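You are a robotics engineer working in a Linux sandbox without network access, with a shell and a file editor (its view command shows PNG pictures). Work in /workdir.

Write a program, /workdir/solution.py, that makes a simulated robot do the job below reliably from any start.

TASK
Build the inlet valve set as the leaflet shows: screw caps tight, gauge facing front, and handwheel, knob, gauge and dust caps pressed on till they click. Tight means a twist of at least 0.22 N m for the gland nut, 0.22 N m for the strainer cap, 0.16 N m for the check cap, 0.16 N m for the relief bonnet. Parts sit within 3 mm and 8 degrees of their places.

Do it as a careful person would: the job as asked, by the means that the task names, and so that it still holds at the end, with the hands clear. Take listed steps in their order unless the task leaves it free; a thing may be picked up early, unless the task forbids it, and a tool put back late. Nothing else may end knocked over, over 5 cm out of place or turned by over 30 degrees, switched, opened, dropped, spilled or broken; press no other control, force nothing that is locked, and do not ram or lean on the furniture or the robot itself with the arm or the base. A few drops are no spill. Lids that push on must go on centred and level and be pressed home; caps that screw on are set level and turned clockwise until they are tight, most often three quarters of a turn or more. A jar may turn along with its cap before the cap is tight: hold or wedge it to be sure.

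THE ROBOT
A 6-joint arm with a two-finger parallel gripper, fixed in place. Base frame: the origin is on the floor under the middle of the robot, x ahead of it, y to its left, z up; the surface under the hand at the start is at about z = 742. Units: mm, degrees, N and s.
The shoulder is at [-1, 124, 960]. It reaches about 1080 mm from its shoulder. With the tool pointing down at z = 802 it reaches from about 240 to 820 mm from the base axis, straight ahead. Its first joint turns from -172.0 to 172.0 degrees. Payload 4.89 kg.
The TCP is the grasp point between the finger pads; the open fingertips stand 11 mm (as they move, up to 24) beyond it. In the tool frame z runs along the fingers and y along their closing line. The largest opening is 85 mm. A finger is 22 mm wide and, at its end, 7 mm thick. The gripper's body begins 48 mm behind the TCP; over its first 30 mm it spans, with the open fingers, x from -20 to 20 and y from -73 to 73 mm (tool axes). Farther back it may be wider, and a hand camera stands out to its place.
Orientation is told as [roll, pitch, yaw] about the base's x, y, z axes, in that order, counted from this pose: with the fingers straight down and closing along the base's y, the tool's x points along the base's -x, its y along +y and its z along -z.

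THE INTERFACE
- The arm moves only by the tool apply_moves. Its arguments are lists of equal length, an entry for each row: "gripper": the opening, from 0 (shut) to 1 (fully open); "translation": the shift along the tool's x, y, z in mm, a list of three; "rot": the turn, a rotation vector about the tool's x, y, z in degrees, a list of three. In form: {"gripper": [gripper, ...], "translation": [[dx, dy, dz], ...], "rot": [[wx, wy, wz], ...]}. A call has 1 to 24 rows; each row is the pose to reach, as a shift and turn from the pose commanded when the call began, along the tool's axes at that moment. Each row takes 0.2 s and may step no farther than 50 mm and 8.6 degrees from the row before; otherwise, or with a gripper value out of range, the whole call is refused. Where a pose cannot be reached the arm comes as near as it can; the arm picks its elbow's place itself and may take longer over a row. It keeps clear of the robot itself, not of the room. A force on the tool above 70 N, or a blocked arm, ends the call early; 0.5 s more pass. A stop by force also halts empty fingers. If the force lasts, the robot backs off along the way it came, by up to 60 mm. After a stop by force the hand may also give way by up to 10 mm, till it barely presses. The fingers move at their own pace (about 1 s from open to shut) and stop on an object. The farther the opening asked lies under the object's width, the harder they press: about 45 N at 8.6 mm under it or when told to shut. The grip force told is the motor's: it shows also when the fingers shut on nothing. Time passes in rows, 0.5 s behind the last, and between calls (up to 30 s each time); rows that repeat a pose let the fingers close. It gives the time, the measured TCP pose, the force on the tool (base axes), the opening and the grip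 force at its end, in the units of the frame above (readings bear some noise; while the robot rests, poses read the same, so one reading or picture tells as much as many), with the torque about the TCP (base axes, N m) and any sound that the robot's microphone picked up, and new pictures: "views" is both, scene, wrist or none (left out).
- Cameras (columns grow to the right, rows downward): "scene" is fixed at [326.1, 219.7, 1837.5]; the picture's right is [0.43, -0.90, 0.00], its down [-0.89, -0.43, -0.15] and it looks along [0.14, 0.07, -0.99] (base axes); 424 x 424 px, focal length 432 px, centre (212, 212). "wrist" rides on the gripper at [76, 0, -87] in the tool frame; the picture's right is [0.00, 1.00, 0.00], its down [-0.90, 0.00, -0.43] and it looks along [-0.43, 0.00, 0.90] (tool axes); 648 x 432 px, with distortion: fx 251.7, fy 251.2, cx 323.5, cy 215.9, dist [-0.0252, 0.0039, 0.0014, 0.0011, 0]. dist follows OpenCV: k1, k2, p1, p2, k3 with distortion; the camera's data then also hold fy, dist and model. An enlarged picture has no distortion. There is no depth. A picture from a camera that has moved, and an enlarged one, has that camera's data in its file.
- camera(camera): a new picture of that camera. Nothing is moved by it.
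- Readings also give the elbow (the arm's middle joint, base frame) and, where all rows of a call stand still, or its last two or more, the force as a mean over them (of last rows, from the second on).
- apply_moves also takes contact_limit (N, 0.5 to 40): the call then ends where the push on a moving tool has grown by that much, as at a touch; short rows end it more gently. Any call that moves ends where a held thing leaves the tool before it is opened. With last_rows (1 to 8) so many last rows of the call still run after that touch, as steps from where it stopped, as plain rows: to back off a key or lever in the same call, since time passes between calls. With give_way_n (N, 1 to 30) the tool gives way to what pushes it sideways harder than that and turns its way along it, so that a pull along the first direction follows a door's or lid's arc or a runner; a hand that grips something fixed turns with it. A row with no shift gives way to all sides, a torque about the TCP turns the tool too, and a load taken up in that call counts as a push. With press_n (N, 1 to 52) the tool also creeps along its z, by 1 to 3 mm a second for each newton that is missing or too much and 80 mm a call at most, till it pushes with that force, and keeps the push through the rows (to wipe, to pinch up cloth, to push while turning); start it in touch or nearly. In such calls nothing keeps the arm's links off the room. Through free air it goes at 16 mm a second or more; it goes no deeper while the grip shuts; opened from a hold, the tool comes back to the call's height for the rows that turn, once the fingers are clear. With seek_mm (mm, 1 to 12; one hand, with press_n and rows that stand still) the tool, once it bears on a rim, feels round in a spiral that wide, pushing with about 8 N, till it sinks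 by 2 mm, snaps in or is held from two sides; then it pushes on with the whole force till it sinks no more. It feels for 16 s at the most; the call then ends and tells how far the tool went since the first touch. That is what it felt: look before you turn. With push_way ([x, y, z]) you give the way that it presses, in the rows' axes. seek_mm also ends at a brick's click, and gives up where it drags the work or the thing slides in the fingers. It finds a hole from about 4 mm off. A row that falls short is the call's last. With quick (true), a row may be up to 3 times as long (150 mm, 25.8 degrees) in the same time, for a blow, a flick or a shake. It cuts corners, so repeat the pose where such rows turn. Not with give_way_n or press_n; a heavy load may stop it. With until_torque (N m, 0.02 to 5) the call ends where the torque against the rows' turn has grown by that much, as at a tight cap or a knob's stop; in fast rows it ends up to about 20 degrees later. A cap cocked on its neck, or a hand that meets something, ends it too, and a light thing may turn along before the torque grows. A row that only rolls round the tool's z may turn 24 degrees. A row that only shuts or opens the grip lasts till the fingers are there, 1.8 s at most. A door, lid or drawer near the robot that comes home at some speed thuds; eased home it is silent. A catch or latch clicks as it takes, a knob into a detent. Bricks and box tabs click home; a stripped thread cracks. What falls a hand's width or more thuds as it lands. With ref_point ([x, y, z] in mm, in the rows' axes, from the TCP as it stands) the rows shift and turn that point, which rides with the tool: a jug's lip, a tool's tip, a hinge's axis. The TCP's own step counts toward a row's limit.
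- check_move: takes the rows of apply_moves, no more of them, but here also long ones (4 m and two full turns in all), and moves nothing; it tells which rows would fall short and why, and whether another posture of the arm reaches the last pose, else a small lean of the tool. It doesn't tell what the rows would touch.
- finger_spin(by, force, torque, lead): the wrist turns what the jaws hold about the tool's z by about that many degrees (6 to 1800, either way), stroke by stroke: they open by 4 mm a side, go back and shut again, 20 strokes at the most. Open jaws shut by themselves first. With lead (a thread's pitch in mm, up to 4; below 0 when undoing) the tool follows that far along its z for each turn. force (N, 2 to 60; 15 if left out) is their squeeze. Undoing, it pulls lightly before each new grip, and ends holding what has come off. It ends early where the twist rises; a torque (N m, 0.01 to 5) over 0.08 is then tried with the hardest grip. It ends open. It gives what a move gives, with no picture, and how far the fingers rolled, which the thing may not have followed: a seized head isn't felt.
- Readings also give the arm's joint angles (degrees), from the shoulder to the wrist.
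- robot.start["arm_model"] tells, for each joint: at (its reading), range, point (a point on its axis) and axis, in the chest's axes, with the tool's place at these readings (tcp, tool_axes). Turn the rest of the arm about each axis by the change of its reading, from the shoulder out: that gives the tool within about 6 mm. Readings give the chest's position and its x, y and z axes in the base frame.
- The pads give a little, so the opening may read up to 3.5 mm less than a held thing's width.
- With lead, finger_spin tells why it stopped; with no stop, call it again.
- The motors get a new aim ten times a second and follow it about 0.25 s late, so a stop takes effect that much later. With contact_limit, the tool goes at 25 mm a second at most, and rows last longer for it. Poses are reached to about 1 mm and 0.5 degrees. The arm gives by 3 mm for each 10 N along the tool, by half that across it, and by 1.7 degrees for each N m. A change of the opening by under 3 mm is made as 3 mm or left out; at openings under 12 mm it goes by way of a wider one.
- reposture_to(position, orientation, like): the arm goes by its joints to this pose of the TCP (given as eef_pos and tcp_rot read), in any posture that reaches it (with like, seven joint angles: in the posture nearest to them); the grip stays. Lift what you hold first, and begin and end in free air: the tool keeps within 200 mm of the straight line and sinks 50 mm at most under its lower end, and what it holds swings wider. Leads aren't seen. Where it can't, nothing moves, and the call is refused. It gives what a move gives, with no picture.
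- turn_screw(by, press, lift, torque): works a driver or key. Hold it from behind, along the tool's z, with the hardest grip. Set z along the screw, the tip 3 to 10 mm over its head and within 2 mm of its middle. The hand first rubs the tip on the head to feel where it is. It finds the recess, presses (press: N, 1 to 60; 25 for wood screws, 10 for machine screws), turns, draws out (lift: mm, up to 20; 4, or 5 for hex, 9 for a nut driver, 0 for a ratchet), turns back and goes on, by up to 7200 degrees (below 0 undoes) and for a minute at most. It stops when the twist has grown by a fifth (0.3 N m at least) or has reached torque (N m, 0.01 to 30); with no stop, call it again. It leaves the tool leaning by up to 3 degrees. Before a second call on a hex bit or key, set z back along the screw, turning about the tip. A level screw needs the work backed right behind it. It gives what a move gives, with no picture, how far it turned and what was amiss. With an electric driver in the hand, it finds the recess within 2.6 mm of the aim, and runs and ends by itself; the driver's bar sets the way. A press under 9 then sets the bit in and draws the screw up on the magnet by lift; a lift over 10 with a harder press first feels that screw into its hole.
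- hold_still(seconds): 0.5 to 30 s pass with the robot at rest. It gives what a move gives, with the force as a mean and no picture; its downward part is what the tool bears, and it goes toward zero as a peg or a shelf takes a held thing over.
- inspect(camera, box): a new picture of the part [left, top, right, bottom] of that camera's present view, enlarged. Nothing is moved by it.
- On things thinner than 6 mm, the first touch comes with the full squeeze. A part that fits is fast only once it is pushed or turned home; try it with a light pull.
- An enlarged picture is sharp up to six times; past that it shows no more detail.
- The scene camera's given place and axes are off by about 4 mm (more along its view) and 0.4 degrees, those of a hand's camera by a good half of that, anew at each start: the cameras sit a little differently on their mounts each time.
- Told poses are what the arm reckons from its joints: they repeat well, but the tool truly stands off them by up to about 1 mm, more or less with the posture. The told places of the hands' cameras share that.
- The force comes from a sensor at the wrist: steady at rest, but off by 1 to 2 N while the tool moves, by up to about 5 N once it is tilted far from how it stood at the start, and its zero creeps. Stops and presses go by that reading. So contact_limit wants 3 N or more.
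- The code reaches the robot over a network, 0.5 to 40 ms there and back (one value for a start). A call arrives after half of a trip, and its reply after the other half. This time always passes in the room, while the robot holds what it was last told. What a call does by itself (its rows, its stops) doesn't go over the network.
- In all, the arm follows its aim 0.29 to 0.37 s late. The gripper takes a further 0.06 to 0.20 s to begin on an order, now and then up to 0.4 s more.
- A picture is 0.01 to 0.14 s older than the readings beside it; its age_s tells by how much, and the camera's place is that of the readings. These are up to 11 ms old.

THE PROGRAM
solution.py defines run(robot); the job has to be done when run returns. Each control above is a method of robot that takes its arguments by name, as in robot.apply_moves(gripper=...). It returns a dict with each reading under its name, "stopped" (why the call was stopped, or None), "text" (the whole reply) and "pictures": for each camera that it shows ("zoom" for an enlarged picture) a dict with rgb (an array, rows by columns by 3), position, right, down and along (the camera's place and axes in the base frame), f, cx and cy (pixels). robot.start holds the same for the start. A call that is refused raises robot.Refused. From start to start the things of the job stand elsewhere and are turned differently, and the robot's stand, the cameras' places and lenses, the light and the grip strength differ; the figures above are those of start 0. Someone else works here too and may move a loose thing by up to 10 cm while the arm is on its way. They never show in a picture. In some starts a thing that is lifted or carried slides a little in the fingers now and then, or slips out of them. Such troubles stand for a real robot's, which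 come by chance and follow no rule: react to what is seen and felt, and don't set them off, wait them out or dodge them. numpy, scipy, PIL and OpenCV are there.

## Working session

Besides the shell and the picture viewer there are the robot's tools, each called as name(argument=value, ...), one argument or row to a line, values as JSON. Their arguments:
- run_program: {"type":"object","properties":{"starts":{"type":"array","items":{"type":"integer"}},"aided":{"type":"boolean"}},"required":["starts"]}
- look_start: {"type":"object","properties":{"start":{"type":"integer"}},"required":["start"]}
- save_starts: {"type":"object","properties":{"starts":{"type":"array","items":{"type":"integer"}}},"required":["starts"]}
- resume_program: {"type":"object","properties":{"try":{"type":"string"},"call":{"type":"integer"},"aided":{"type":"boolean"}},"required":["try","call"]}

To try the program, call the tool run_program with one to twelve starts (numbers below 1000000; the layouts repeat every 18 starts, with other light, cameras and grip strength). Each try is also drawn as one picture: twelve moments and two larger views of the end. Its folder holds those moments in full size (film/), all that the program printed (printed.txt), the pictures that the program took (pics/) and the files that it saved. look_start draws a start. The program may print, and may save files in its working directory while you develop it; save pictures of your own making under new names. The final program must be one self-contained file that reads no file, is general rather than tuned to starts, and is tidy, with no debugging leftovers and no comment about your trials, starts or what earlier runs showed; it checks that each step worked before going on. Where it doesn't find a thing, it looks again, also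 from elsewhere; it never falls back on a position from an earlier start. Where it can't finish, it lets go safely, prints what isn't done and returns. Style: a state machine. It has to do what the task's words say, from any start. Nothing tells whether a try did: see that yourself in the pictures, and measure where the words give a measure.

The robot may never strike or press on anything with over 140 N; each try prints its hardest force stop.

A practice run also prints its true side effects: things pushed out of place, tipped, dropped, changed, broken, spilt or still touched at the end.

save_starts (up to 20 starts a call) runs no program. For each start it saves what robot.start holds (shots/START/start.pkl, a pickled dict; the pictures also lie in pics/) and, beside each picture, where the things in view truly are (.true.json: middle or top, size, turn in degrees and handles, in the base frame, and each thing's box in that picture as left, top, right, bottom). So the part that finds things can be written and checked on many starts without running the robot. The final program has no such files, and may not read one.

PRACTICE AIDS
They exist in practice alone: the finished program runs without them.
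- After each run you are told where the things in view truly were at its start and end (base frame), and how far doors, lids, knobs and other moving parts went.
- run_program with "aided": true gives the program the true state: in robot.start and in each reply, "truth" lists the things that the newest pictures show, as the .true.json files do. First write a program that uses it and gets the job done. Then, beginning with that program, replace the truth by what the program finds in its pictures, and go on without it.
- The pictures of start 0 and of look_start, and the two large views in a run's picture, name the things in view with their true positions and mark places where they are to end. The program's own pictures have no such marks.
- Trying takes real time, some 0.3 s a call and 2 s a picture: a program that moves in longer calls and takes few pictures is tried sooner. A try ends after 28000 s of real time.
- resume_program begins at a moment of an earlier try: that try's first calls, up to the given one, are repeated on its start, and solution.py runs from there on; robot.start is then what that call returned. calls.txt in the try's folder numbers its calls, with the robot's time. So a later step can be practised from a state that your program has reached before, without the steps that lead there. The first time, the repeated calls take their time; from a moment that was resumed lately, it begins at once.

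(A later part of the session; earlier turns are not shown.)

```bash
cd /workdir && ls runs/031_start1828 && cat runs/031_start1828/printed.txt && ls runs/031_start1828/pics | wc -l && ls runs/031_start1828/pics | grep png | tr '\n' ' ' && wc -l runs/031_start1828/calls.txt && head -5 runs/031_start1828/calls.txt && ls src dev && cat build
```

```text
calls.txt
film
film.png
pics
printed.txt
solution.py
check poppet, INSERT: the part slipped out of the fingers
gauge seal, INSERT: the part slipped out of the fingers
relief bonnet, PICK: the part slipped out of the fingers
The valve set is built.
518
000_scene.png 000_wrist.png 001_scene.png 002_wrist.png 005_zoom.png 007_zoom.png 010_zoom.png 012_zoom.png 015_zoom.png 017_zoom.png 027_zoom.png 028_zoom.png 029_zoom.png 030_zoom.png 031_zoom.png 032_zoom.png 034_zoom.png 035_zoom.png 036_zoom.png 037_zoom.png 038_zoom.png 039_zoom.png 042_zoom.png 043_zoom.png 044_zoom.png 045_zoom.png 046_zoom.png 047_zoom.png 049_zoom.png 050_zoom.png 051_zoom.png 052_zoom.png 053_zoom.png 054_zoom.png 058_zoom.png 059_zoom.png 060_zoom.png 061_zoom.png 062_zoom.png 063_zoom.png 066_zoom.png 068_zoom.png 070_zoom.png 078_zoom.png 079_zoom.png 086_zoom.png 088_zoom.png 091_zoom.png 093_zoom.png 095_zoom.png 104_zoom.png 105_zoom.png 113_zoom.png 115_zoom.png 118_zoom.png 120_zoom.png 122_zoom.png 133_zoom.png 134_zoom.png 135_zoom.png 136_zoom.png 137_zoom.png 138_zoom.png 140_zoom.png 141_zoom.png 142_zoom.png 143_zoom.png 144_zoom.png 145_zoom.png 147_zoom.png 148_zoom.png 149_zoom.png 150_zoom.png 151_zoom.png 152_zoom.png 155_zoom.png 156_zoom.png 157_zoom.png 158_zoom.png 159_zoom.png 160_zoom.png 163_zoom.png 164_zoom.png 165_zoom.png 166_zoom.png 167_zoom.png 168_zoom.png 172_zoom.png 174_zoom.png 176_zoom.png 183_zoom.png 184_zoom.png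 191_zoom.png 193_zoom.png 195_zoom.png 197_zoom.png 199_zoom.png 206_zoom.png 207_zoom.png 214_zoom.png 216_zoom.png 218_zoom.png 220_zoom.png 222_zoom.png 225_zoom.png 227_zoom.png 233_zoom.png 234_zoom.png 242_zoom.png 244_zoom.png 246_zoom.png 248_zoom.png 250_zoom.png 253_zoom.png 255_zoom.png 261_zoom.png 262_zoom.png 285_zoom.png 287_zoom.png 289_zoom.png 291_zoom.png 293_zoom.png 303_zoom.png 305_zoom.png 307_zoom.png 309_zoom.png 311_zoom.png 313_zoom.png 316_zoom.png 322_zoom.png 323_zoom.png 329_zoom.png 332_zoom.png 334_zoom.png 336_zoom.png 338_zoom.png 340_zoom.png 342_zoom.png 349_zoom.png 350_zoom.png 357_zoom.png 359_zoom.png 361_zoom.png 363_zoom.png 365_zoom.png 373_zoom.png 374_zoom.png 380_zoom.png 382_zoom.png 384_zoom.png 387_zoom.png 389_zoom.png 391_zoom.png 393_zoom.png 399_zoom.png 400_zoom.png 414_zoom.png 416_zoom.png 419_zoom.png 421_zoom.png 423_zoom.png 425_zoom.png 427_zoom.png 434_zoom.png 435_zoom.png 449_zoom.png 451_zoom.png 453_zoom.png 455_zoom.png 457_zoom.png 459_zoom.png 462_zoom.png 468_zoom.png 469_zoom.png 484_zoom.png 486_zoom.png 488_zoom.png 490_zoom.png 492_zoom.png 494_zoom.png 496_zoom.png 505_zoom.png 506_zoom.png 507_zoom.png 508_zoom.png 509_zoom.png 510_zoom.png 512_zoom.png 513_zoom.png 514_zoom.png 515_zoom.png 516_zoom.png 517_zoom.png 519_zoom.png 520_zoom.png 521_zoom.png 522_zoom.png 523_zoom.png 524_zoom.png 526_zoom.png 527_zoom.png 528_zoom.png 529_zoom.png 530_zoom.png 531_zoom.png 534_zoom.png 535_zoom.png 536_zoom.png 537_zoom.png 538_zoom.png 539_zoom.png 543_zoom.png 545_zoom.png 547_zoom.png 553_zoom.png 559_zoom.png 561_zoom.png 563_zoom.png 570_zoom.png 571_zoom.png 584_zoom.png 586_zoom.png 588_zoom.png 590_zoom.png 592_zoom.png 600_zoom.png 601_zoom.png 630_zoom.png 632_zoom.png 634_zoom.png 636_zoom.png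 638_zoom.png 648_zoom.png 649_zoom.png 664_zoom.png 666_zoom.png 668_zoom.png 670_zoom.png 672_zoom.png 674_zoom.png 676_zoom.png 682_zoom.png 683_zoom.png 702_zoom.png 704_zoom.png 706_zoom.png 709_zoom.png 711_zoom.png 720_zoom.png 721_zoom.png 734_zoom.png 736_zoom.png 738_zoom.png 740_zoom.png 742_zoom.png 749_zoom.png 750_zoom.png 761_zoom.png 763_zoom.png 713 runs/031_start1828/calls.txt
1 0.0 s camera
2 0.1 s camera
3 5.3 s apply_moves
4 5.3 s inspect
5 7.6 s apply_moves
dev:
base.py
cal_ref.pkl
cases.py
edit.py
exp1.py
exp2.py
exp3.py
hook_aside.py
hook_cock.py
hook_drop.py
hook_plate.py
hook_v.py
lib.py
mosaic.py
plate_poses.pkl
poses.pkl
proxy.py
t_cal.py
t_cal0.py
t_cal1.py
t_cal2.py
t_cal3.py
t_find.py
t_hand.py
t_load.py
t_load2.py
t_margin.py
t_mc.py
t_move.py
t_plan.py
t_plate.py
t_search.py
t_slips.py
t_ver.py
t_ver2.py
t_x.py
trace.py

src:
a_geom.py
b_shape.py
c_parts.py
d_view.py
e_find.py
f_arm.py
g_plan.py
h_fitter.py
i_job.py
#!/usr/bin/env python3
"""build [final] [stop=STATE:part] [resume=run:STATE:part[:k]] [hook=file]"""
import sys,glob,pickle,zlib,base64
o=dict((a.split('=',1)+[''])[:2] for a in sys.argv[1:])
s=''.join(open(f).read() for f in sorted(glob.glob('/workdir/src/*.py')))
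if 'final' not in o:
    s+=open('/workdir/dev/proxy.py').read()+open('/workdir/dev/trace.py').read()
    if 'stop' in o: s+='_STOP=%r\n'%(tuple(o['stop'].split(':')),)
    if 'resume' in o:
        run,st,part,*k=o['resume'].split(':'); notes=pickle.load(open(f'/workdir/runs/{run}/log.pkl','rb'))[1]
        n=[n for n in notes if n[0]=='state' and n[2]==st and n[3]==part][int(k[0]) if k else 0]
        s+='_RESUME=%r\n'%base64.b64encode(zlib.compress(pickle.dumps((o.get('as',st),n[4])))); print('call',n[1])
    if 'hook' in o: s+=open(o['hook']).read()
compile(s,'x','exec'); open('/workdir/solution.py','w').write(s)
```

View /workdir/runs/031_start1828/film.png

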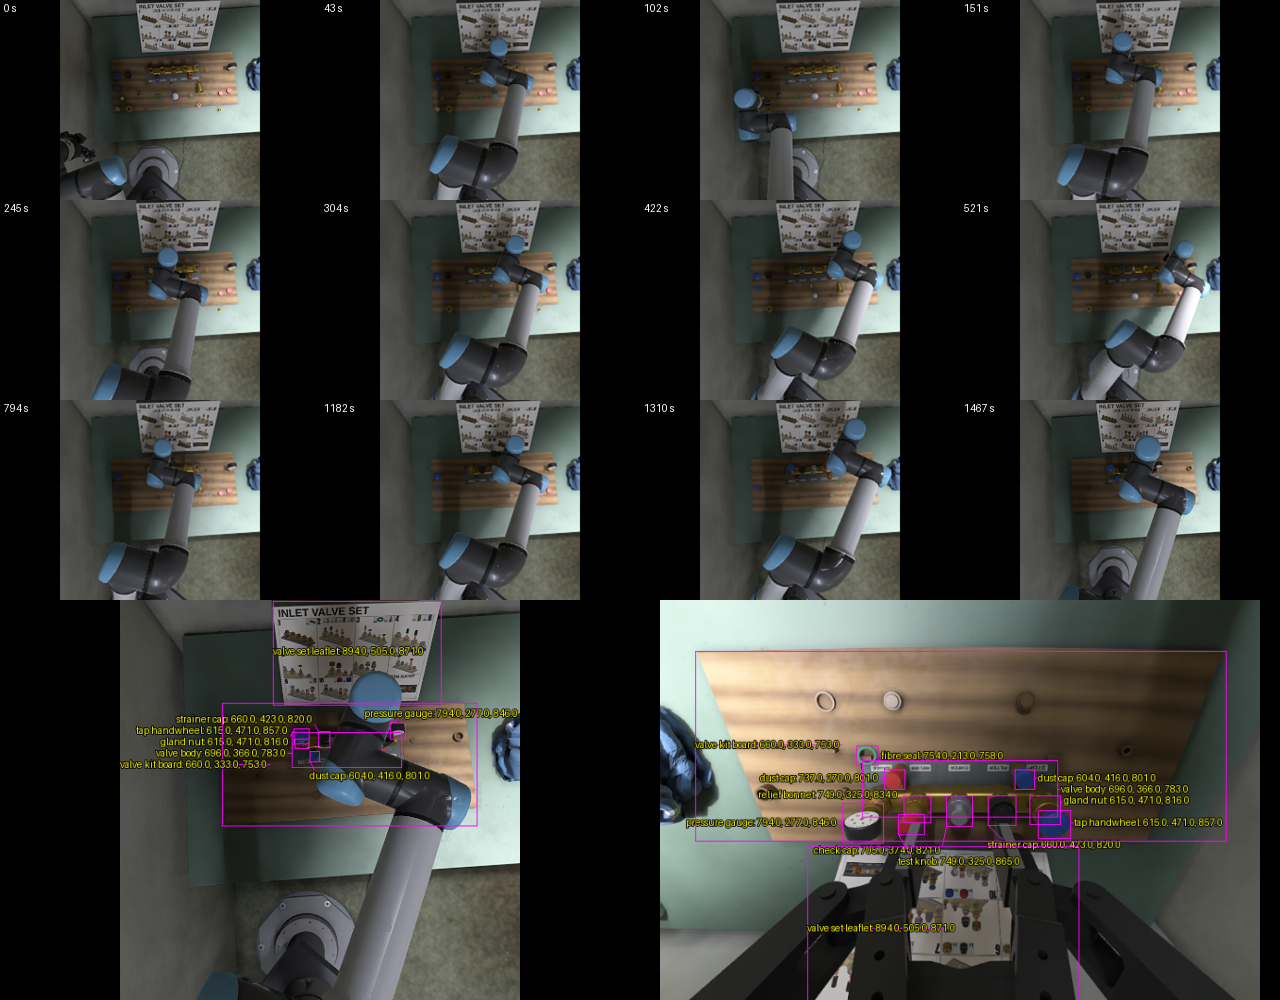

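```bash
cd /workdir && sed -n 1,520p solution.py
```

```text
"""Builds the inlet valve set as its leaflet shows.

The job is a state machine (class Job, at the end of this file). It finds the board, calibrates
the wrist camera on the valve body and surveys the loose parts. Then it goes through the leaflet's
steps: locate a part, stand it up if need be, pick it, measure it in the fingers, fit it, verify it.
Lengths are in mm, angles in degrees, forces in N and torques in N m.
"""
import enum
import functools
import itertools
from dataclasses import dataclass, field, replace

import cv2
import numpy as np
from scipy import ndimage
from scipy.spatial.transform import Rotation

# ---------------------------------------------------------------------------------- geometry

X, Y, Z = np.eye(3)
DOWN = np.diag([-1.0, 1.0, -1.0])


def unit(vector):
    vector = np.asarray(vector, float)
    return vector / np.maximum(np.linalg.norm(vector, axis=-1, keepdims=True), 1e-9)


def length(vector):
    return np.linalg.norm(vector, axis=-1)


def turn(rotvec):
    """The matrix of a rotation vector."""
    return cv2.Rodrigues(np.radians(np.asarray(rotvec, float)))[0]


def rotvec(matrix):
    return Rotation.from_matrix(matrix).as_rotvec(degrees=True)


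def angle_between(a, b):
    return np.degrees(np.arctan2(length(np.cross(a, b)), np.dot(a, b)))


def swing(a, b):
    """The least rotation that takes direction a to direction b."""
    return turn(unit(np.cross(a, b) + 1e-9 * X) * angle_between(a, b))


def heading(vector):
    return np.degrees(np.arctan2(vector[1], vector[0]))


def wrap(angle):
    return (angle + 180.0) % 360.0 - 180.0


class Pose:
    """A rigid transform: place p and axes R."""

    def __init__(self, p=(0, 0, 0), R=None):
        self.p = np.array(p, float)
        self.R = np.eye(3) if R is None else np.array(R, float)

    def __matmul__(self, other):
        return Pose(self(other.p), self.R @ other.R)

    def __call__(self, points):
        return np.asarray(points, float) @ self.R.T + self.p

    @property
    def axis(self):
        return self.R[:, 2]

    def inverse(self):
        return Pose(-self.p @ self.R, self.R.T)

    def local(self, points):
        return (np.asarray(points, float) - self.p) @ self.R

    def shifted(self, offset):
        return Pose(self.p + offset, self.R)

    def turned(self, rotation, pivot):
        return Pose(pivot + rotation @ (self.p - pivot), rotation @ self.R)

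    def nudged(self, change):
        """This pose shifted by change[:3] and turned by change[3:], in its own axes."""
        return self @ Pose(change[:3], turn(change[3:]))


def similar(pose, other, tolerance):
    """Whether a small thing would lie within about the tolerance of itself in the two poses."""
    return length(pose.p - other.p) + 20 * np.abs(pose.R - other.R).max() < tolerance


def corners(low, high):
    return np.array(list(itertools.product(*zip(low, high))), float)


# ------------------------------------------------------------------------------------ shapes

RING = np.array([turn(angle * Z) @ X for angle in range(0, 360, 18)])


class Solid:
    """A body of revolution, given by its closed profile of (radius, height) corners."""

    CELL = 0.1

    def __init__(self, profile, pose=None):
        self.profile = np.array(profile, float)
        self.pose = pose or Pose()
        self.low = self.profile[:, 1].min() - 1
        self.radius, self.top = self.profile.max(0)
        cells = np.round((self.profile - [0, self.low]) / self.CELL).astype(np.int32)
        section = cv2.fillPoly(np.zeros(cells.max(0)[::-1] + 10, np.uint8), [cells], 1)
        self.section = cv2.erode(section, np.ones((5, 5), np.uint8)) > 0

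    def contains(self, points):
        """Which of the points (in the solid's own axes) lie in the material."""
        rows = np.clip((points[..., 2] - self.low) / self.CELL + 0.5, 0, self.section.shape[0] - 1)
        columns = np.minimum(np.hypot(points[..., 0], points[..., 1]) / self.CELL + 0.5, self.section.shape[1] - 1)
        return self.section[rows.astype(int), columns.astype(int)]

    def encloses(self, points):
        """Which of the points lie within the solid's outer skin."""
        points = self.pose.local(points)
        radii, heights = self.profile[:self.profile[:, 1].argmax() + 1].T
        return length(points[:, :2]) < np.interp(points[:, 2], heights, radii, left=0, right=0)

    def hides(self, points, eye):
        """Which of the points this solid hides from the eye."""
        points, eye = self.pose.local(points), self.pose.local(eye)
        rays = unit(eye - points)
        middle = (self.low + self.top) / 2 * Z
        bound = np.hypot(self.radius, self.top - middle[2])
        nearest = ((middle - points) * rays).sum(1)
        near = (length(points + nearest[:, None] * rays - middle) < bound) & (nearest > -bound)
        steps = np.maximum(nearest[near, None] - bound, 0) + np.arange(0.6, 2 * bound, 1.2)
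        hidden = np.zeros(len(points), bool)
        hidden[near] = self.contains(points[near, None] + steps[..., None] * rays[near, None]).any(1)
        return hidden

    def edges(self, eye, spacing):
        """Points and tangents on the rims, and on the outline as seen from the eye."""
        eye = self.pose.local(eye)
        points, tangents = [], []
        for (r, z), (next_r, next_z) in zip(self.profile, np.roll(self.profile, -1, 0)):
            if r > 0:
                around = np.linspace(0, 2 * np.pi, int(2 * np.pi * r / spacing) + 4, endpoint=False)
                cos, sin = np.cos(around), np.sin(around)
                points.append(np.column_stack([r * cos, r * sin, np.full_like(cos, z)]))
                tangents.append(np.column_stack([-sin, cos, 0 * cos]))
            if next_z - z < 2.4 or r == 0:
                continue
            grazing = (r + (eye[2] - z) * (next_r - r) / (next_z - z)) / max(np.hypot(*eye[:2]), 1e-6)
            for side in (-1, 1) if abs(grazing) < 0.9 else ():
                around = np.arctan2(eye[1], eye[0]) + side * np.arccos(grazing)
                outward = np.array([np.cos(around), np.sin(around), 0])
                start, end = r * outward + z * Z, next_r * outward + next_z * Z
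                count = int(length(np.cross(end - start, unit(eye))) / spacing * 1.5) + 1
                points.append(start + (np.arange(count)[:, None] + 0.5) / count * (end - start))
                tangents.append(np.tile(unit(end - start), (count, 1)))
        return self.pose(np.vstack(points)), np.vstack(tangents) @ self.pose.R.T

    def surface(self):
        """Points spread over the faces, off their edges."""
        rings = []
        for start, end in zip(self.profile, np.roll(self.profile, -1, 0)):
            inner = np.linspace(start, end, int(length(end - start) / 2.5) + 2)[1:-1]
            rings += [r * RING + z * Z for r, z in inner if r > 0]
        return self.pose(np.vstack(rings))

    def hulls(self):
        """Convex sets of points that together fill the solid's outline."""
        return [self.pose(np.vstack([r * RING + z * Z, next_r * RING + next_z * Z]))
                for (r, z), (next_r, next_z) in zip(self.profile, self.profile[1:]) if next_z > z and r > 0]


class Shape:
    """A thing made of solids. If it is patterned, changes of brightness say little about its edges."""

    def __init__(self, *solids, patterned=False):
        self.solids, self.patterned = solids, patterned
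        self.hulls = [hull for solid in solids for hull in solid.hulls()]
        self.skin = np.vstack(self.hulls)
        self.surface = np.vstack([solid.surface() for solid in solids])
        self.bulk = np.vstack([self.skin * [share, share, 1] for share in (1, 0.75, 0.5, 0.25, 0)])
        self.height = self.skin[:, 2].max()
        self.radius = length(self.skin[:, :2]).max()
        self.middle = self.height / 2 * Z
        self.bound = length(self.skin - self.middle).max()
        self.round = len(solids) == 1
        self.bore = solids[0].profile[:, 0].min() * RING

    def encloses(self, points):
        return np.any([solid.encloses(points) for solid in self.solids], 0)

    def hides(self, points, eye):
        return np.any([solid.hides(points, eye) for solid in self.solids], 0)

    def edges(self, eye, spacing):
        """Points and tangents on the edges that show from the eye."""
        points, tangents = map(np.vstack, zip(*(solid.edges(eye, spacing) for solid in self.solids)))
        seen = ~self.hides(points, eye)
        return points[seen], tangents[seen]

    def waists(self):
        """The stretches that jaws can take: lowest and highest point, width, and the direction of closing."""
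        if not self.round:
            dial = self.solids[-1]
            centre = dial.pose.p[2]
            return [(centre - 15, centre + 15, 2 * dial.top, Y), (centre - 4, centre + 4, 2 * dial.radius, X)]
        profile = self.solids[0].profile
        return [(z, next_z, r + next_r, Y) for (r, z), (next_r, next_z) in zip(profile, profile[1:])
                if next_z - z > min(7, self.height / 2) and abs(next_r - r) < 0.6]

    def sides(self):
        """The tilts of the axis at which the shape can lie on its side."""
        outline = cv2.convexHull(np.float32(self.skin[:, 1:]))[:, 0]
        spans = np.roll(outline, -1, 0) - outline
        tilts = wrap(-np.degrees(np.arctan2(spans[:, 1], spans[:, 0])))
        return [tilt for tilt, span in zip(tilts, length(spans))
                if 70 < abs(tilt) < 115 and span > 0.2 * self.height and (tilt > 0 or not self.round)]

    def resting(self, axes, spot):
        """The pose with these axes that rests on a level surface, with its middle over the spot."""
        return Pose(spot - [*(axes @ self.middle)[:2], (self.skin @ axes[2]).min()], axes)


def overlap(shape, pose, other, place):
    """Whether two posed shapes take up much the same room."""
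    def share_within(inner, inner_pose, outer, outer_pose):
        points = inner_pose(inner.middle + 0.7 * (inner.surface - inner.middle))
        return outer.encloses(outer_pose.local(points)).mean()

    return max(share_within(shape, pose, other, place), share_within(other, place, shape, pose)) > 0.15


def lathe(*profile, **looks):
    return Shape(Solid(profile), **looks)


# ------------------------------------------------------------------- the kit and the leaflet

PORTS = {name: np.array([66.0 * k, 0, 0]) for k, name in enumerate(("stop", "filter", "check", "relief", "gauge"), -2)}
NIPPLES = {"inlet": np.array([-99.0, -46, 0]), "drain": np.array([99.0, -46, 0])}
SITES = {**PORTS, **NIPPLES}
PORT_TOP = 66.0
PORT = lathe((20.6, 49), (20.1, 50.3), (15.5, 50.3), (16.2, 52.3), (16.2, 64.3), (14.7, 66), (12.2, 66),
             (10.9, 64.5), (10.9, 46))
NIPPLE = lathe((14.3, 34), (14.1, 42.5), (10.3, 42.5), (10.4, 54.5), (8.9, 56), (6.7, 56), (6.7, 42.5))
BODY = Shape(*(Solid((PORT if name in PORTS else NIPPLE).solids[0].profile, Pose(at)) for name, at in SITES.items()))


def tube(inner, outer, height, chamfer, **looks):
    return lathe((inner + chamfer, 0), (outer - chamfer, 0), (outer, chamfer), (outer, height - chamfer),
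                 (outer - chamfer, height), (inner + chamfer, height), (inner, height - chamfer), (inner, chamfer),
                 **looks)


def plunger(height):
    return lathe((0, 0), (9.2, 0), (10.35, 2), (10.35, 10), (4, 10), (4, height - 2), (2.8, height), (0, height))


def screw_cap(*crown):
    return lathe((17, 0), (19.7, 0), *crown)


SHAPES = dict(
    bush=tube(4.9, 10.3, 16, 1.1),
    basket=lathe((0, 0), (9.3, 0), (10.35, 1.1), (10.35, 32.9), (9.3, 34), (8.2, 34), (8.2, 2), (0, 2)),
    poppet=plunger(34), piston=plunger(52),
    spindle=lathe((0, 0), (2.8, 0), (4.2, 2), (4.2, 8), (9.2, 8), (10.2, 9.2), (10.2, 20), (4.9, 20), (4.9, 43.8),
                  (3.4, 44.2), (3.4, 50.6), (2.6, 52), (0, 52)),
    seal=lathe((11, 0), (15.8, 0), (15.8, 4.7), (11, 4.7)),
    cspring=lathe((4.5, 0), (6.7, 0), (6.7, 27.5), (4.5, 27.5), patterned=True),
    rspring=tube(4.3, 8.1, 32.8, 1.3, patterned=True),
    collar=tube(4.85, 10, 8.1, 0.7),
    nut=screw_cap((19.9, 27.2), (18.9, 28.4), (5.6, 28.4), (5.4, 26), (17, 24)),
    scap=screw_cap((19.7, 22.2), (15.2, 22.4), (15.2, 33.8), (14, 36.7), (0, 36.7),
                   (0, 34), (12, 34), (12, 19), (17, 19)),
    ccap=screw_cap((19.8, 18.2), (13.1, 18.3), (13, 37.1), (12, 38.7), (0, 38.7),
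                   (0, 35), (10, 35), (10, 14), (17, 14)),
    bonnet=screw_cap((19.7, 18.5), (15, 18.7), (15, 53.2), (14, 54.5), (4.7, 54.5), (4.7, 61.9), (3.2, 63.5),
                     (0, 63.5), (0, 50), (11, 50), (11, 14), (17, 14)),
    wheel=lathe((4, 0), (20.6, 0), (21.1, 9), (20.7, 10.1), (0, 14), (0, 9), (4, 9)),
    knob=lathe((4, 0), (16.6, 0), (17, 9.8), (14.5, 15.7), (0, 16), (0, 9), (4, 9)),
    gauge=Shape(Solid([(0, 0), (9, 0), (10.3, 1.5), (10.3, 16), (15.2, 16), (15.2, 21), (14.2, 23), (6, 23),
                       (6, 32), (0, 32)]),
                Solid([(0, -11.2), (23.2, -11.2), (25, -9.5), (25, 9.7), (22.2, 11), (0, 11)],
                      Pose([0, 0, 56], turn(90 * X)))),
    dust=lathe((11, 0), (13.2, 0), (13.2, 17), (12.2, 18), (0, 18), (0, 15), (11, 15)),
)

# Hues as redness and yellowness (see View.tones), from how they show in glare to how they show in shade.
WOOD, TABLE, PLATE = ((0.16, 0.26), (0.25, 0.55)), ((-0.14, -0.02), (-0.07, 0.09)), ((-0.04, -0.03), (-0.02, 0.01))
GREY, BRASS = ((0.01, -0.02), (0.06, 0.14)), ((0.09, 0.4), (0.33, 1.45))
ORANGE, YELLOW = ((0.27, 0.42), (0.7, 1.6)), ((0.07, 0.55), (0.25, 2.0))
GREEN, BLUE, RED = ((-0.26, 0.05), (-0.9, 0.2)), ((-0.2, -0.36), (-0.67, -1.3)), ((0.25, 0.13), (1.4, 0.8))
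USUAL_WOOD = np.array([0.2, 0.35])
# The range of a grey part's log brightness against the wood.
WHITE, STEEL, BLACK, ANY_SHADE = (0.4, 9), (-0.15, 0.9), (-9, 0), (-9, 9)


@dataclass(eq=False)
class Part:
    """A part of the kit, with its place in the leaflet and what is known of it so far."""

    name: str
    shape: Shape
    hues: tuple
    site: str
    seat: float  # height of its foot over the board once it is fitted
    tip: float  # height of the fingertips over its foot when it is taken from above
    onto: str = None  # the part that it has to be centred on, if that isn't the body
    torque: float = 0.0  # the twist at which it is tight, if it screws on
    clicks: bool = False
    snug: bool = False  # whether it hugs the part that it goes onto, and has to be slid down
    reversible: bool = False
    shade: tuple = ANY_SHADE
    stands: bool = True  # whether it can safely be stood on the bench
    pose: Pose = None
    fastened: bool = False
    done: bool = False
    setbacks: int = 0
    misses: list = field(default_factory=list)  # where a close look didn't bear out a sighting
    fumbles: list = field(default_factory=list)  # the tool poses at which picking it has failed

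    @property
    def allowance(self):
        """How far over its seat it may stand when it has been put in, but not yet fastened."""
        return 15.0 if self.snug else 8.0 if self.torque else 3.5 if self.clicks else 2.5


def leaflet():
    """The parts in the order in which the leaflet fits them."""
    S = SHAPES
    return [
        Part("seat bush", S["bush"], (GREY,), "stop", 48, 10, reversible=True, shade=WHITE),
        Part("strainer basket", S["basket"], (GREY,), "filter", 48, 22, shade=STEEL),
        Part("check poppet", S["poppet"], (GREY,), "check", 48, 21, shade=WHITE),
        Part("relief piston", S["piston"], (ORANGE,), "relief", 48, 32),
        Part("tap spindle", S["spindle"], (BRASS,), "stop", 56, 28, stands=False),
        Part("filter seal", S["seal"], (GREEN,), "filter", 66, 1, "strainer basket", snug=True, reversible=True),
        Part("gauge seal", S["seal"], (GREEN,), "gauge", 66, 1, reversible=True),
        Part("check spring", S["cspring"], (GREY,), "check", 58, 13, "check poppet", reversible=True, shade=STEEL),
        Part("relief spring", S["rspring"], (YELLOW,), "relief", 58, 16, "relief piston", reversible=True),
        Part("spring collar", S["collar"], (BRASS,), "relief", 91, 1.5, "relief piston", reversible=True),
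        Part("gland nut", S["nut"], (BRASS,), "stop", 51.3, 11, torque=0.22),
        Part("strainer cap", S["scap"], (GREY,), "filter", 51.3, 24, torque=0.22, shade=BLACK),
        Part("check cap", S["ccap"], (GREY,), "check", 51.3, 21, torque=0.16, shade=STEEL),
        Part("relief bonnet", S["bonnet"], (BRASS,), "relief", 51.3, 30, torque=0.16),
        Part("handwheel", S["wheel"], (BLUE,), "stop", 99.6, 1.5, "gland nut", clicks=True),
        Part("test knob", S["knob"], (RED,), "relief", 106.5, 2, "relief bonnet", clicks=True),
        Part("pressure gauge", S["gauge"], (GREY, BRASS), "gauge", 55.2, 48, clicks=True),
        Part("blue dust cap", S["dust"], (BLUE,), "inlet", 42.7, 5, clicks=True),
        Part("red dust cap", S["dust"], (RED,), "drain", 42.7, 5, clicks=True),
    ]


# ----------------------------------------------------------------------- pictures and fitting


def fingertip(gap):
    """How far the fingertips stand beyond the TCP at an opening: they swing on links."""
    return np.sqrt(57.5 ** 2 - (gap / 2 - 5.5) ** 2) - 33.3


def finger_boxes(gap):
    """The fingers and their links as boxes (low and high corner) in the tool's axes."""
    half, tip = gap / 2, fingertip(gap)
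    boxes = [((-11, half, tip - 38), (11, half + 7.5, tip)),
             ((-11, half + 2, tip - 38), (11, half + 12, tip - 18)),
             ((-14, half + 1, tip - 50), (14, half + 21, tip - 32)),
             ((-20, 0.6 * half, -80), (20, max(half + 31, 62), tip - 50))]
    mirror = np.array([1, -1, 1])
    return [np.sort(np.array(box) * side, 0) for box in boxes for side in (1, mirror)]


def tool_pose(reply):
    return Pose(reply["eef_pos"], Rotation.from_euler("xyz", reply["tcp_rot"], degrees=True).as_matrix() @ DOWN)


class View:
    """A picture with its camera's pose and lens, and the hand as it stood in it."""

    def __init__(self, picture, mount=np.zeros(6), tool=None, gap=85.0):
        axes = np.column_stack([picture["right"], picture["down"], picture["along"]])
        self.told = Pose(picture["position"], Rotation.from_matrix(axes).as_matrix())
        self.pose = self.told.nudged(mount)
        self.focal = np.array([picture["f"], picture.get("fy", picture["f"])])
        self.centre = np.array([picture["cx"], picture["cy"]]) - 0.5
        self.radial = picture["dist"][:2] if "dist" in picture else None
        self.rgb, self.tool, self.gap = picture["rgb"], tool, gap
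        self.size = np.array(self.rgb.shape[1::-1])
        self.blurred = {}

    def tones(self, blur):
        """Log brightness, redness and yellowness; the last two hardly change in shadows."""
        if blur not in self.blurred:
            red, green, blue = cv2.split(np.log(cv2.GaussianBlur(self.rgb.astype(np.float32), (0, 0), blur) + 6))
            self.blurred[blur] = cv2.merge([(red + green + blue) / 3, red - green, (red + green) / 2 - blue])
        return self.blurred[blur]

    def hues(self, cast):
        """Redness and yellowness without the camera's colour cast, as one index for each pixel."""
        steps = np.uint16(np.clip((self.tones(0.8)[..., 1:] - np.float32(cast)) * 50 + 128.5, 0, 255))
        return steps[..., 0] * 256 + steps[..., 1]

    def project(self, points, pose=None):
        local = (pose or self.pose).local(points)
        flat = local[..., :2] / np.maximum(local[..., 2:], 1.0)
        if self.radial is not None:
            square = np.minimum((flat ** 2).sum(-1, keepdims=True), 4.0)
            flat = flat * (1 + self.radial[0] * square + self.radial[1] * square ** 2)
        return flat * self.focal + self.centre

    def scale(self, point):
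        """Pixels for each mm at a point."""
        return self.focal[0] / max(self.pose.local(point)[2], 1.0)

    def blur(self, point):
        """The smoothing that suits edges at a point."""
        return 1.3 if self.scale(point) > 5 else 0.8

    def sees(self, points, margin=3):
        """Which of the points are in the picture and not behind a finger."""
        pixels = self.project(points)
        seen = ((pixels > margin) & (pixels < self.size - 1 - margin)).all(-1)
        if self.tool is not None:
            eye = self.tool.local(self.pose.p)
            rays = self.tool.local(points[seen]) - eye + 1e-9
            free = np.ones(len(rays), bool)
            for low, high in finger_boxes(self.gap):
                ends = (low - 0.7 - eye) / rays, (high + 0.7 - eye) / rays
                enter, leave = np.minimum(*ends).max(1), np.maximum(*ends).min(1)
                free &= (enter > leave) | (enter > 1) | (leave < 0)
            seen[seen] = free
        return seen

    def shows(self, points, covers):
        """Which of the points are seen, and hidden by none of the covers (each a thing and its pose)."""
        seen = self.sees(points)
        for cover, place in covers:
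            seen &= ~cover.hides(place.local(points), place.local(self.pose.p))
        return seen


def sample(image, pixels):
    pixels = np.float32(pixels)
    return cv2.remap(image, pixels[..., 0], pixels[..., 1], cv2.INTER_LINEAR, borderMode=cv2.BORDER_REPLICATE)


class Trace:
    """The edges of a posed shape in one view, with the picture's edges found across each of their points."""

    def __init__(self, view, shape, pose, reach, covers=()):
        self.view = view
        self.scale = view.scale(pose(shape.middle))
        points, tangents = shape.edges(pose.local(view.pose.p), max(0.9, 3.5 / self.scale))
        seen = view.shows(pose(points), covers)
        self.points = points[seen]
        if not seen.any():
            return
        self.pixels = view.project(pose(self.points))
        along = unit(view.project(pose(self.points + 0.1 * tangents[seen])) - self.pixels)
        self.normals = along[:, ::-1] * [1, -1]
        half = int(reach * self.scale) + 3
        across = np.arange(-half - 1, half + 2)
        line = self.pixels[:, None] + across[:, None] * self.normals[:, None]
        blur = view.blur(pose.p)
        tones = sum(sample(view.tones(blur), line + k * blur * along[:, None]) for k in (-1.5, 0, 1.5)) / 3
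        emphasis = np.float32([0.1, 1.5, 1.1] if shape.patterned else [1, 1.6, 1.3])
        slope = length((tones[:, 2:] - tones[:, :-2]) * emphasis) * blur
        before, peak, after = slope[:, :-2], slope[:, 1:-1], slope[:, 2:]
        self.strength = ((peak > before) & (peak >= after)) * peak ** 2 / (peak ** 2 + 0.08 ** 2)
        self.offsets = across[2:-2] + np.clip((after - before) / (2 * (2 * peak - before - after) + 1e-9), -1, 1)

    def match(self, moved, width):
        """For points moved across by some pixels: the offset of the edge near each, and how firm it is."""
        width = np.hypot(width * self.scale, 0.6)
        weights = self.strength * np.exp(-0.5 * ((self.offsets - moved[:, None]) / width) ** 2)
        total = weights.sum(1) + 1e-9
        return (weights * self.offsets).sum(1) / total, np.minimum(total, 1.0)

    def firmness(self):
        """How firm the picture's edge is right at each of the points."""
        return self.match(np.zeros(len(self.points)), 0.3)[1] if len(self.points) else np.zeros(0)


def align(shape, views, place, slack, widths, covers=(), camera=None):
    """Finds the change, each entry within about its slack, that lays the shape's edges on those in the views.

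    place(change) gives the shape's pose and camera(change, view) that of a camera. The edges are
    sought within each of the widths in turn. Returns the change and the share of edges found.
    """
    slack = np.asarray(slack, float)
    free = np.diag(slack)[slack > 0]
    amount = np.zeros(len(free))
    share = 0.0
    for width in widths:
        change = amount @ free
        for view in views if camera else ():
            view.pose = camera(change, view)
        traces = [Trace(view, shape, place(change), 3 * width, covers) for view in views]
        traces = [trace for trace in traces if len(trace.points) > 5]
        if not traces:
            return change, 0.0
        trials = [(trial, place(trial)) for trial in change + 1e-3 * free]
        slopes = []
        for trace in traces:
            pixels = [trace.view.project(pose(trace.points), camera and camera(trial, trace.view))
                      for trial, pose in trials]
            slopes.append(1e3 * ((np.array(pixels) - trace.pixels) * trace.normals).sum(2).T)
        step = np.zeros(len(free))
        for narrowing in np.linspace(1.0, 0.6, 8):
            normal, target, found = np.eye(len(free)), -amount, []
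```

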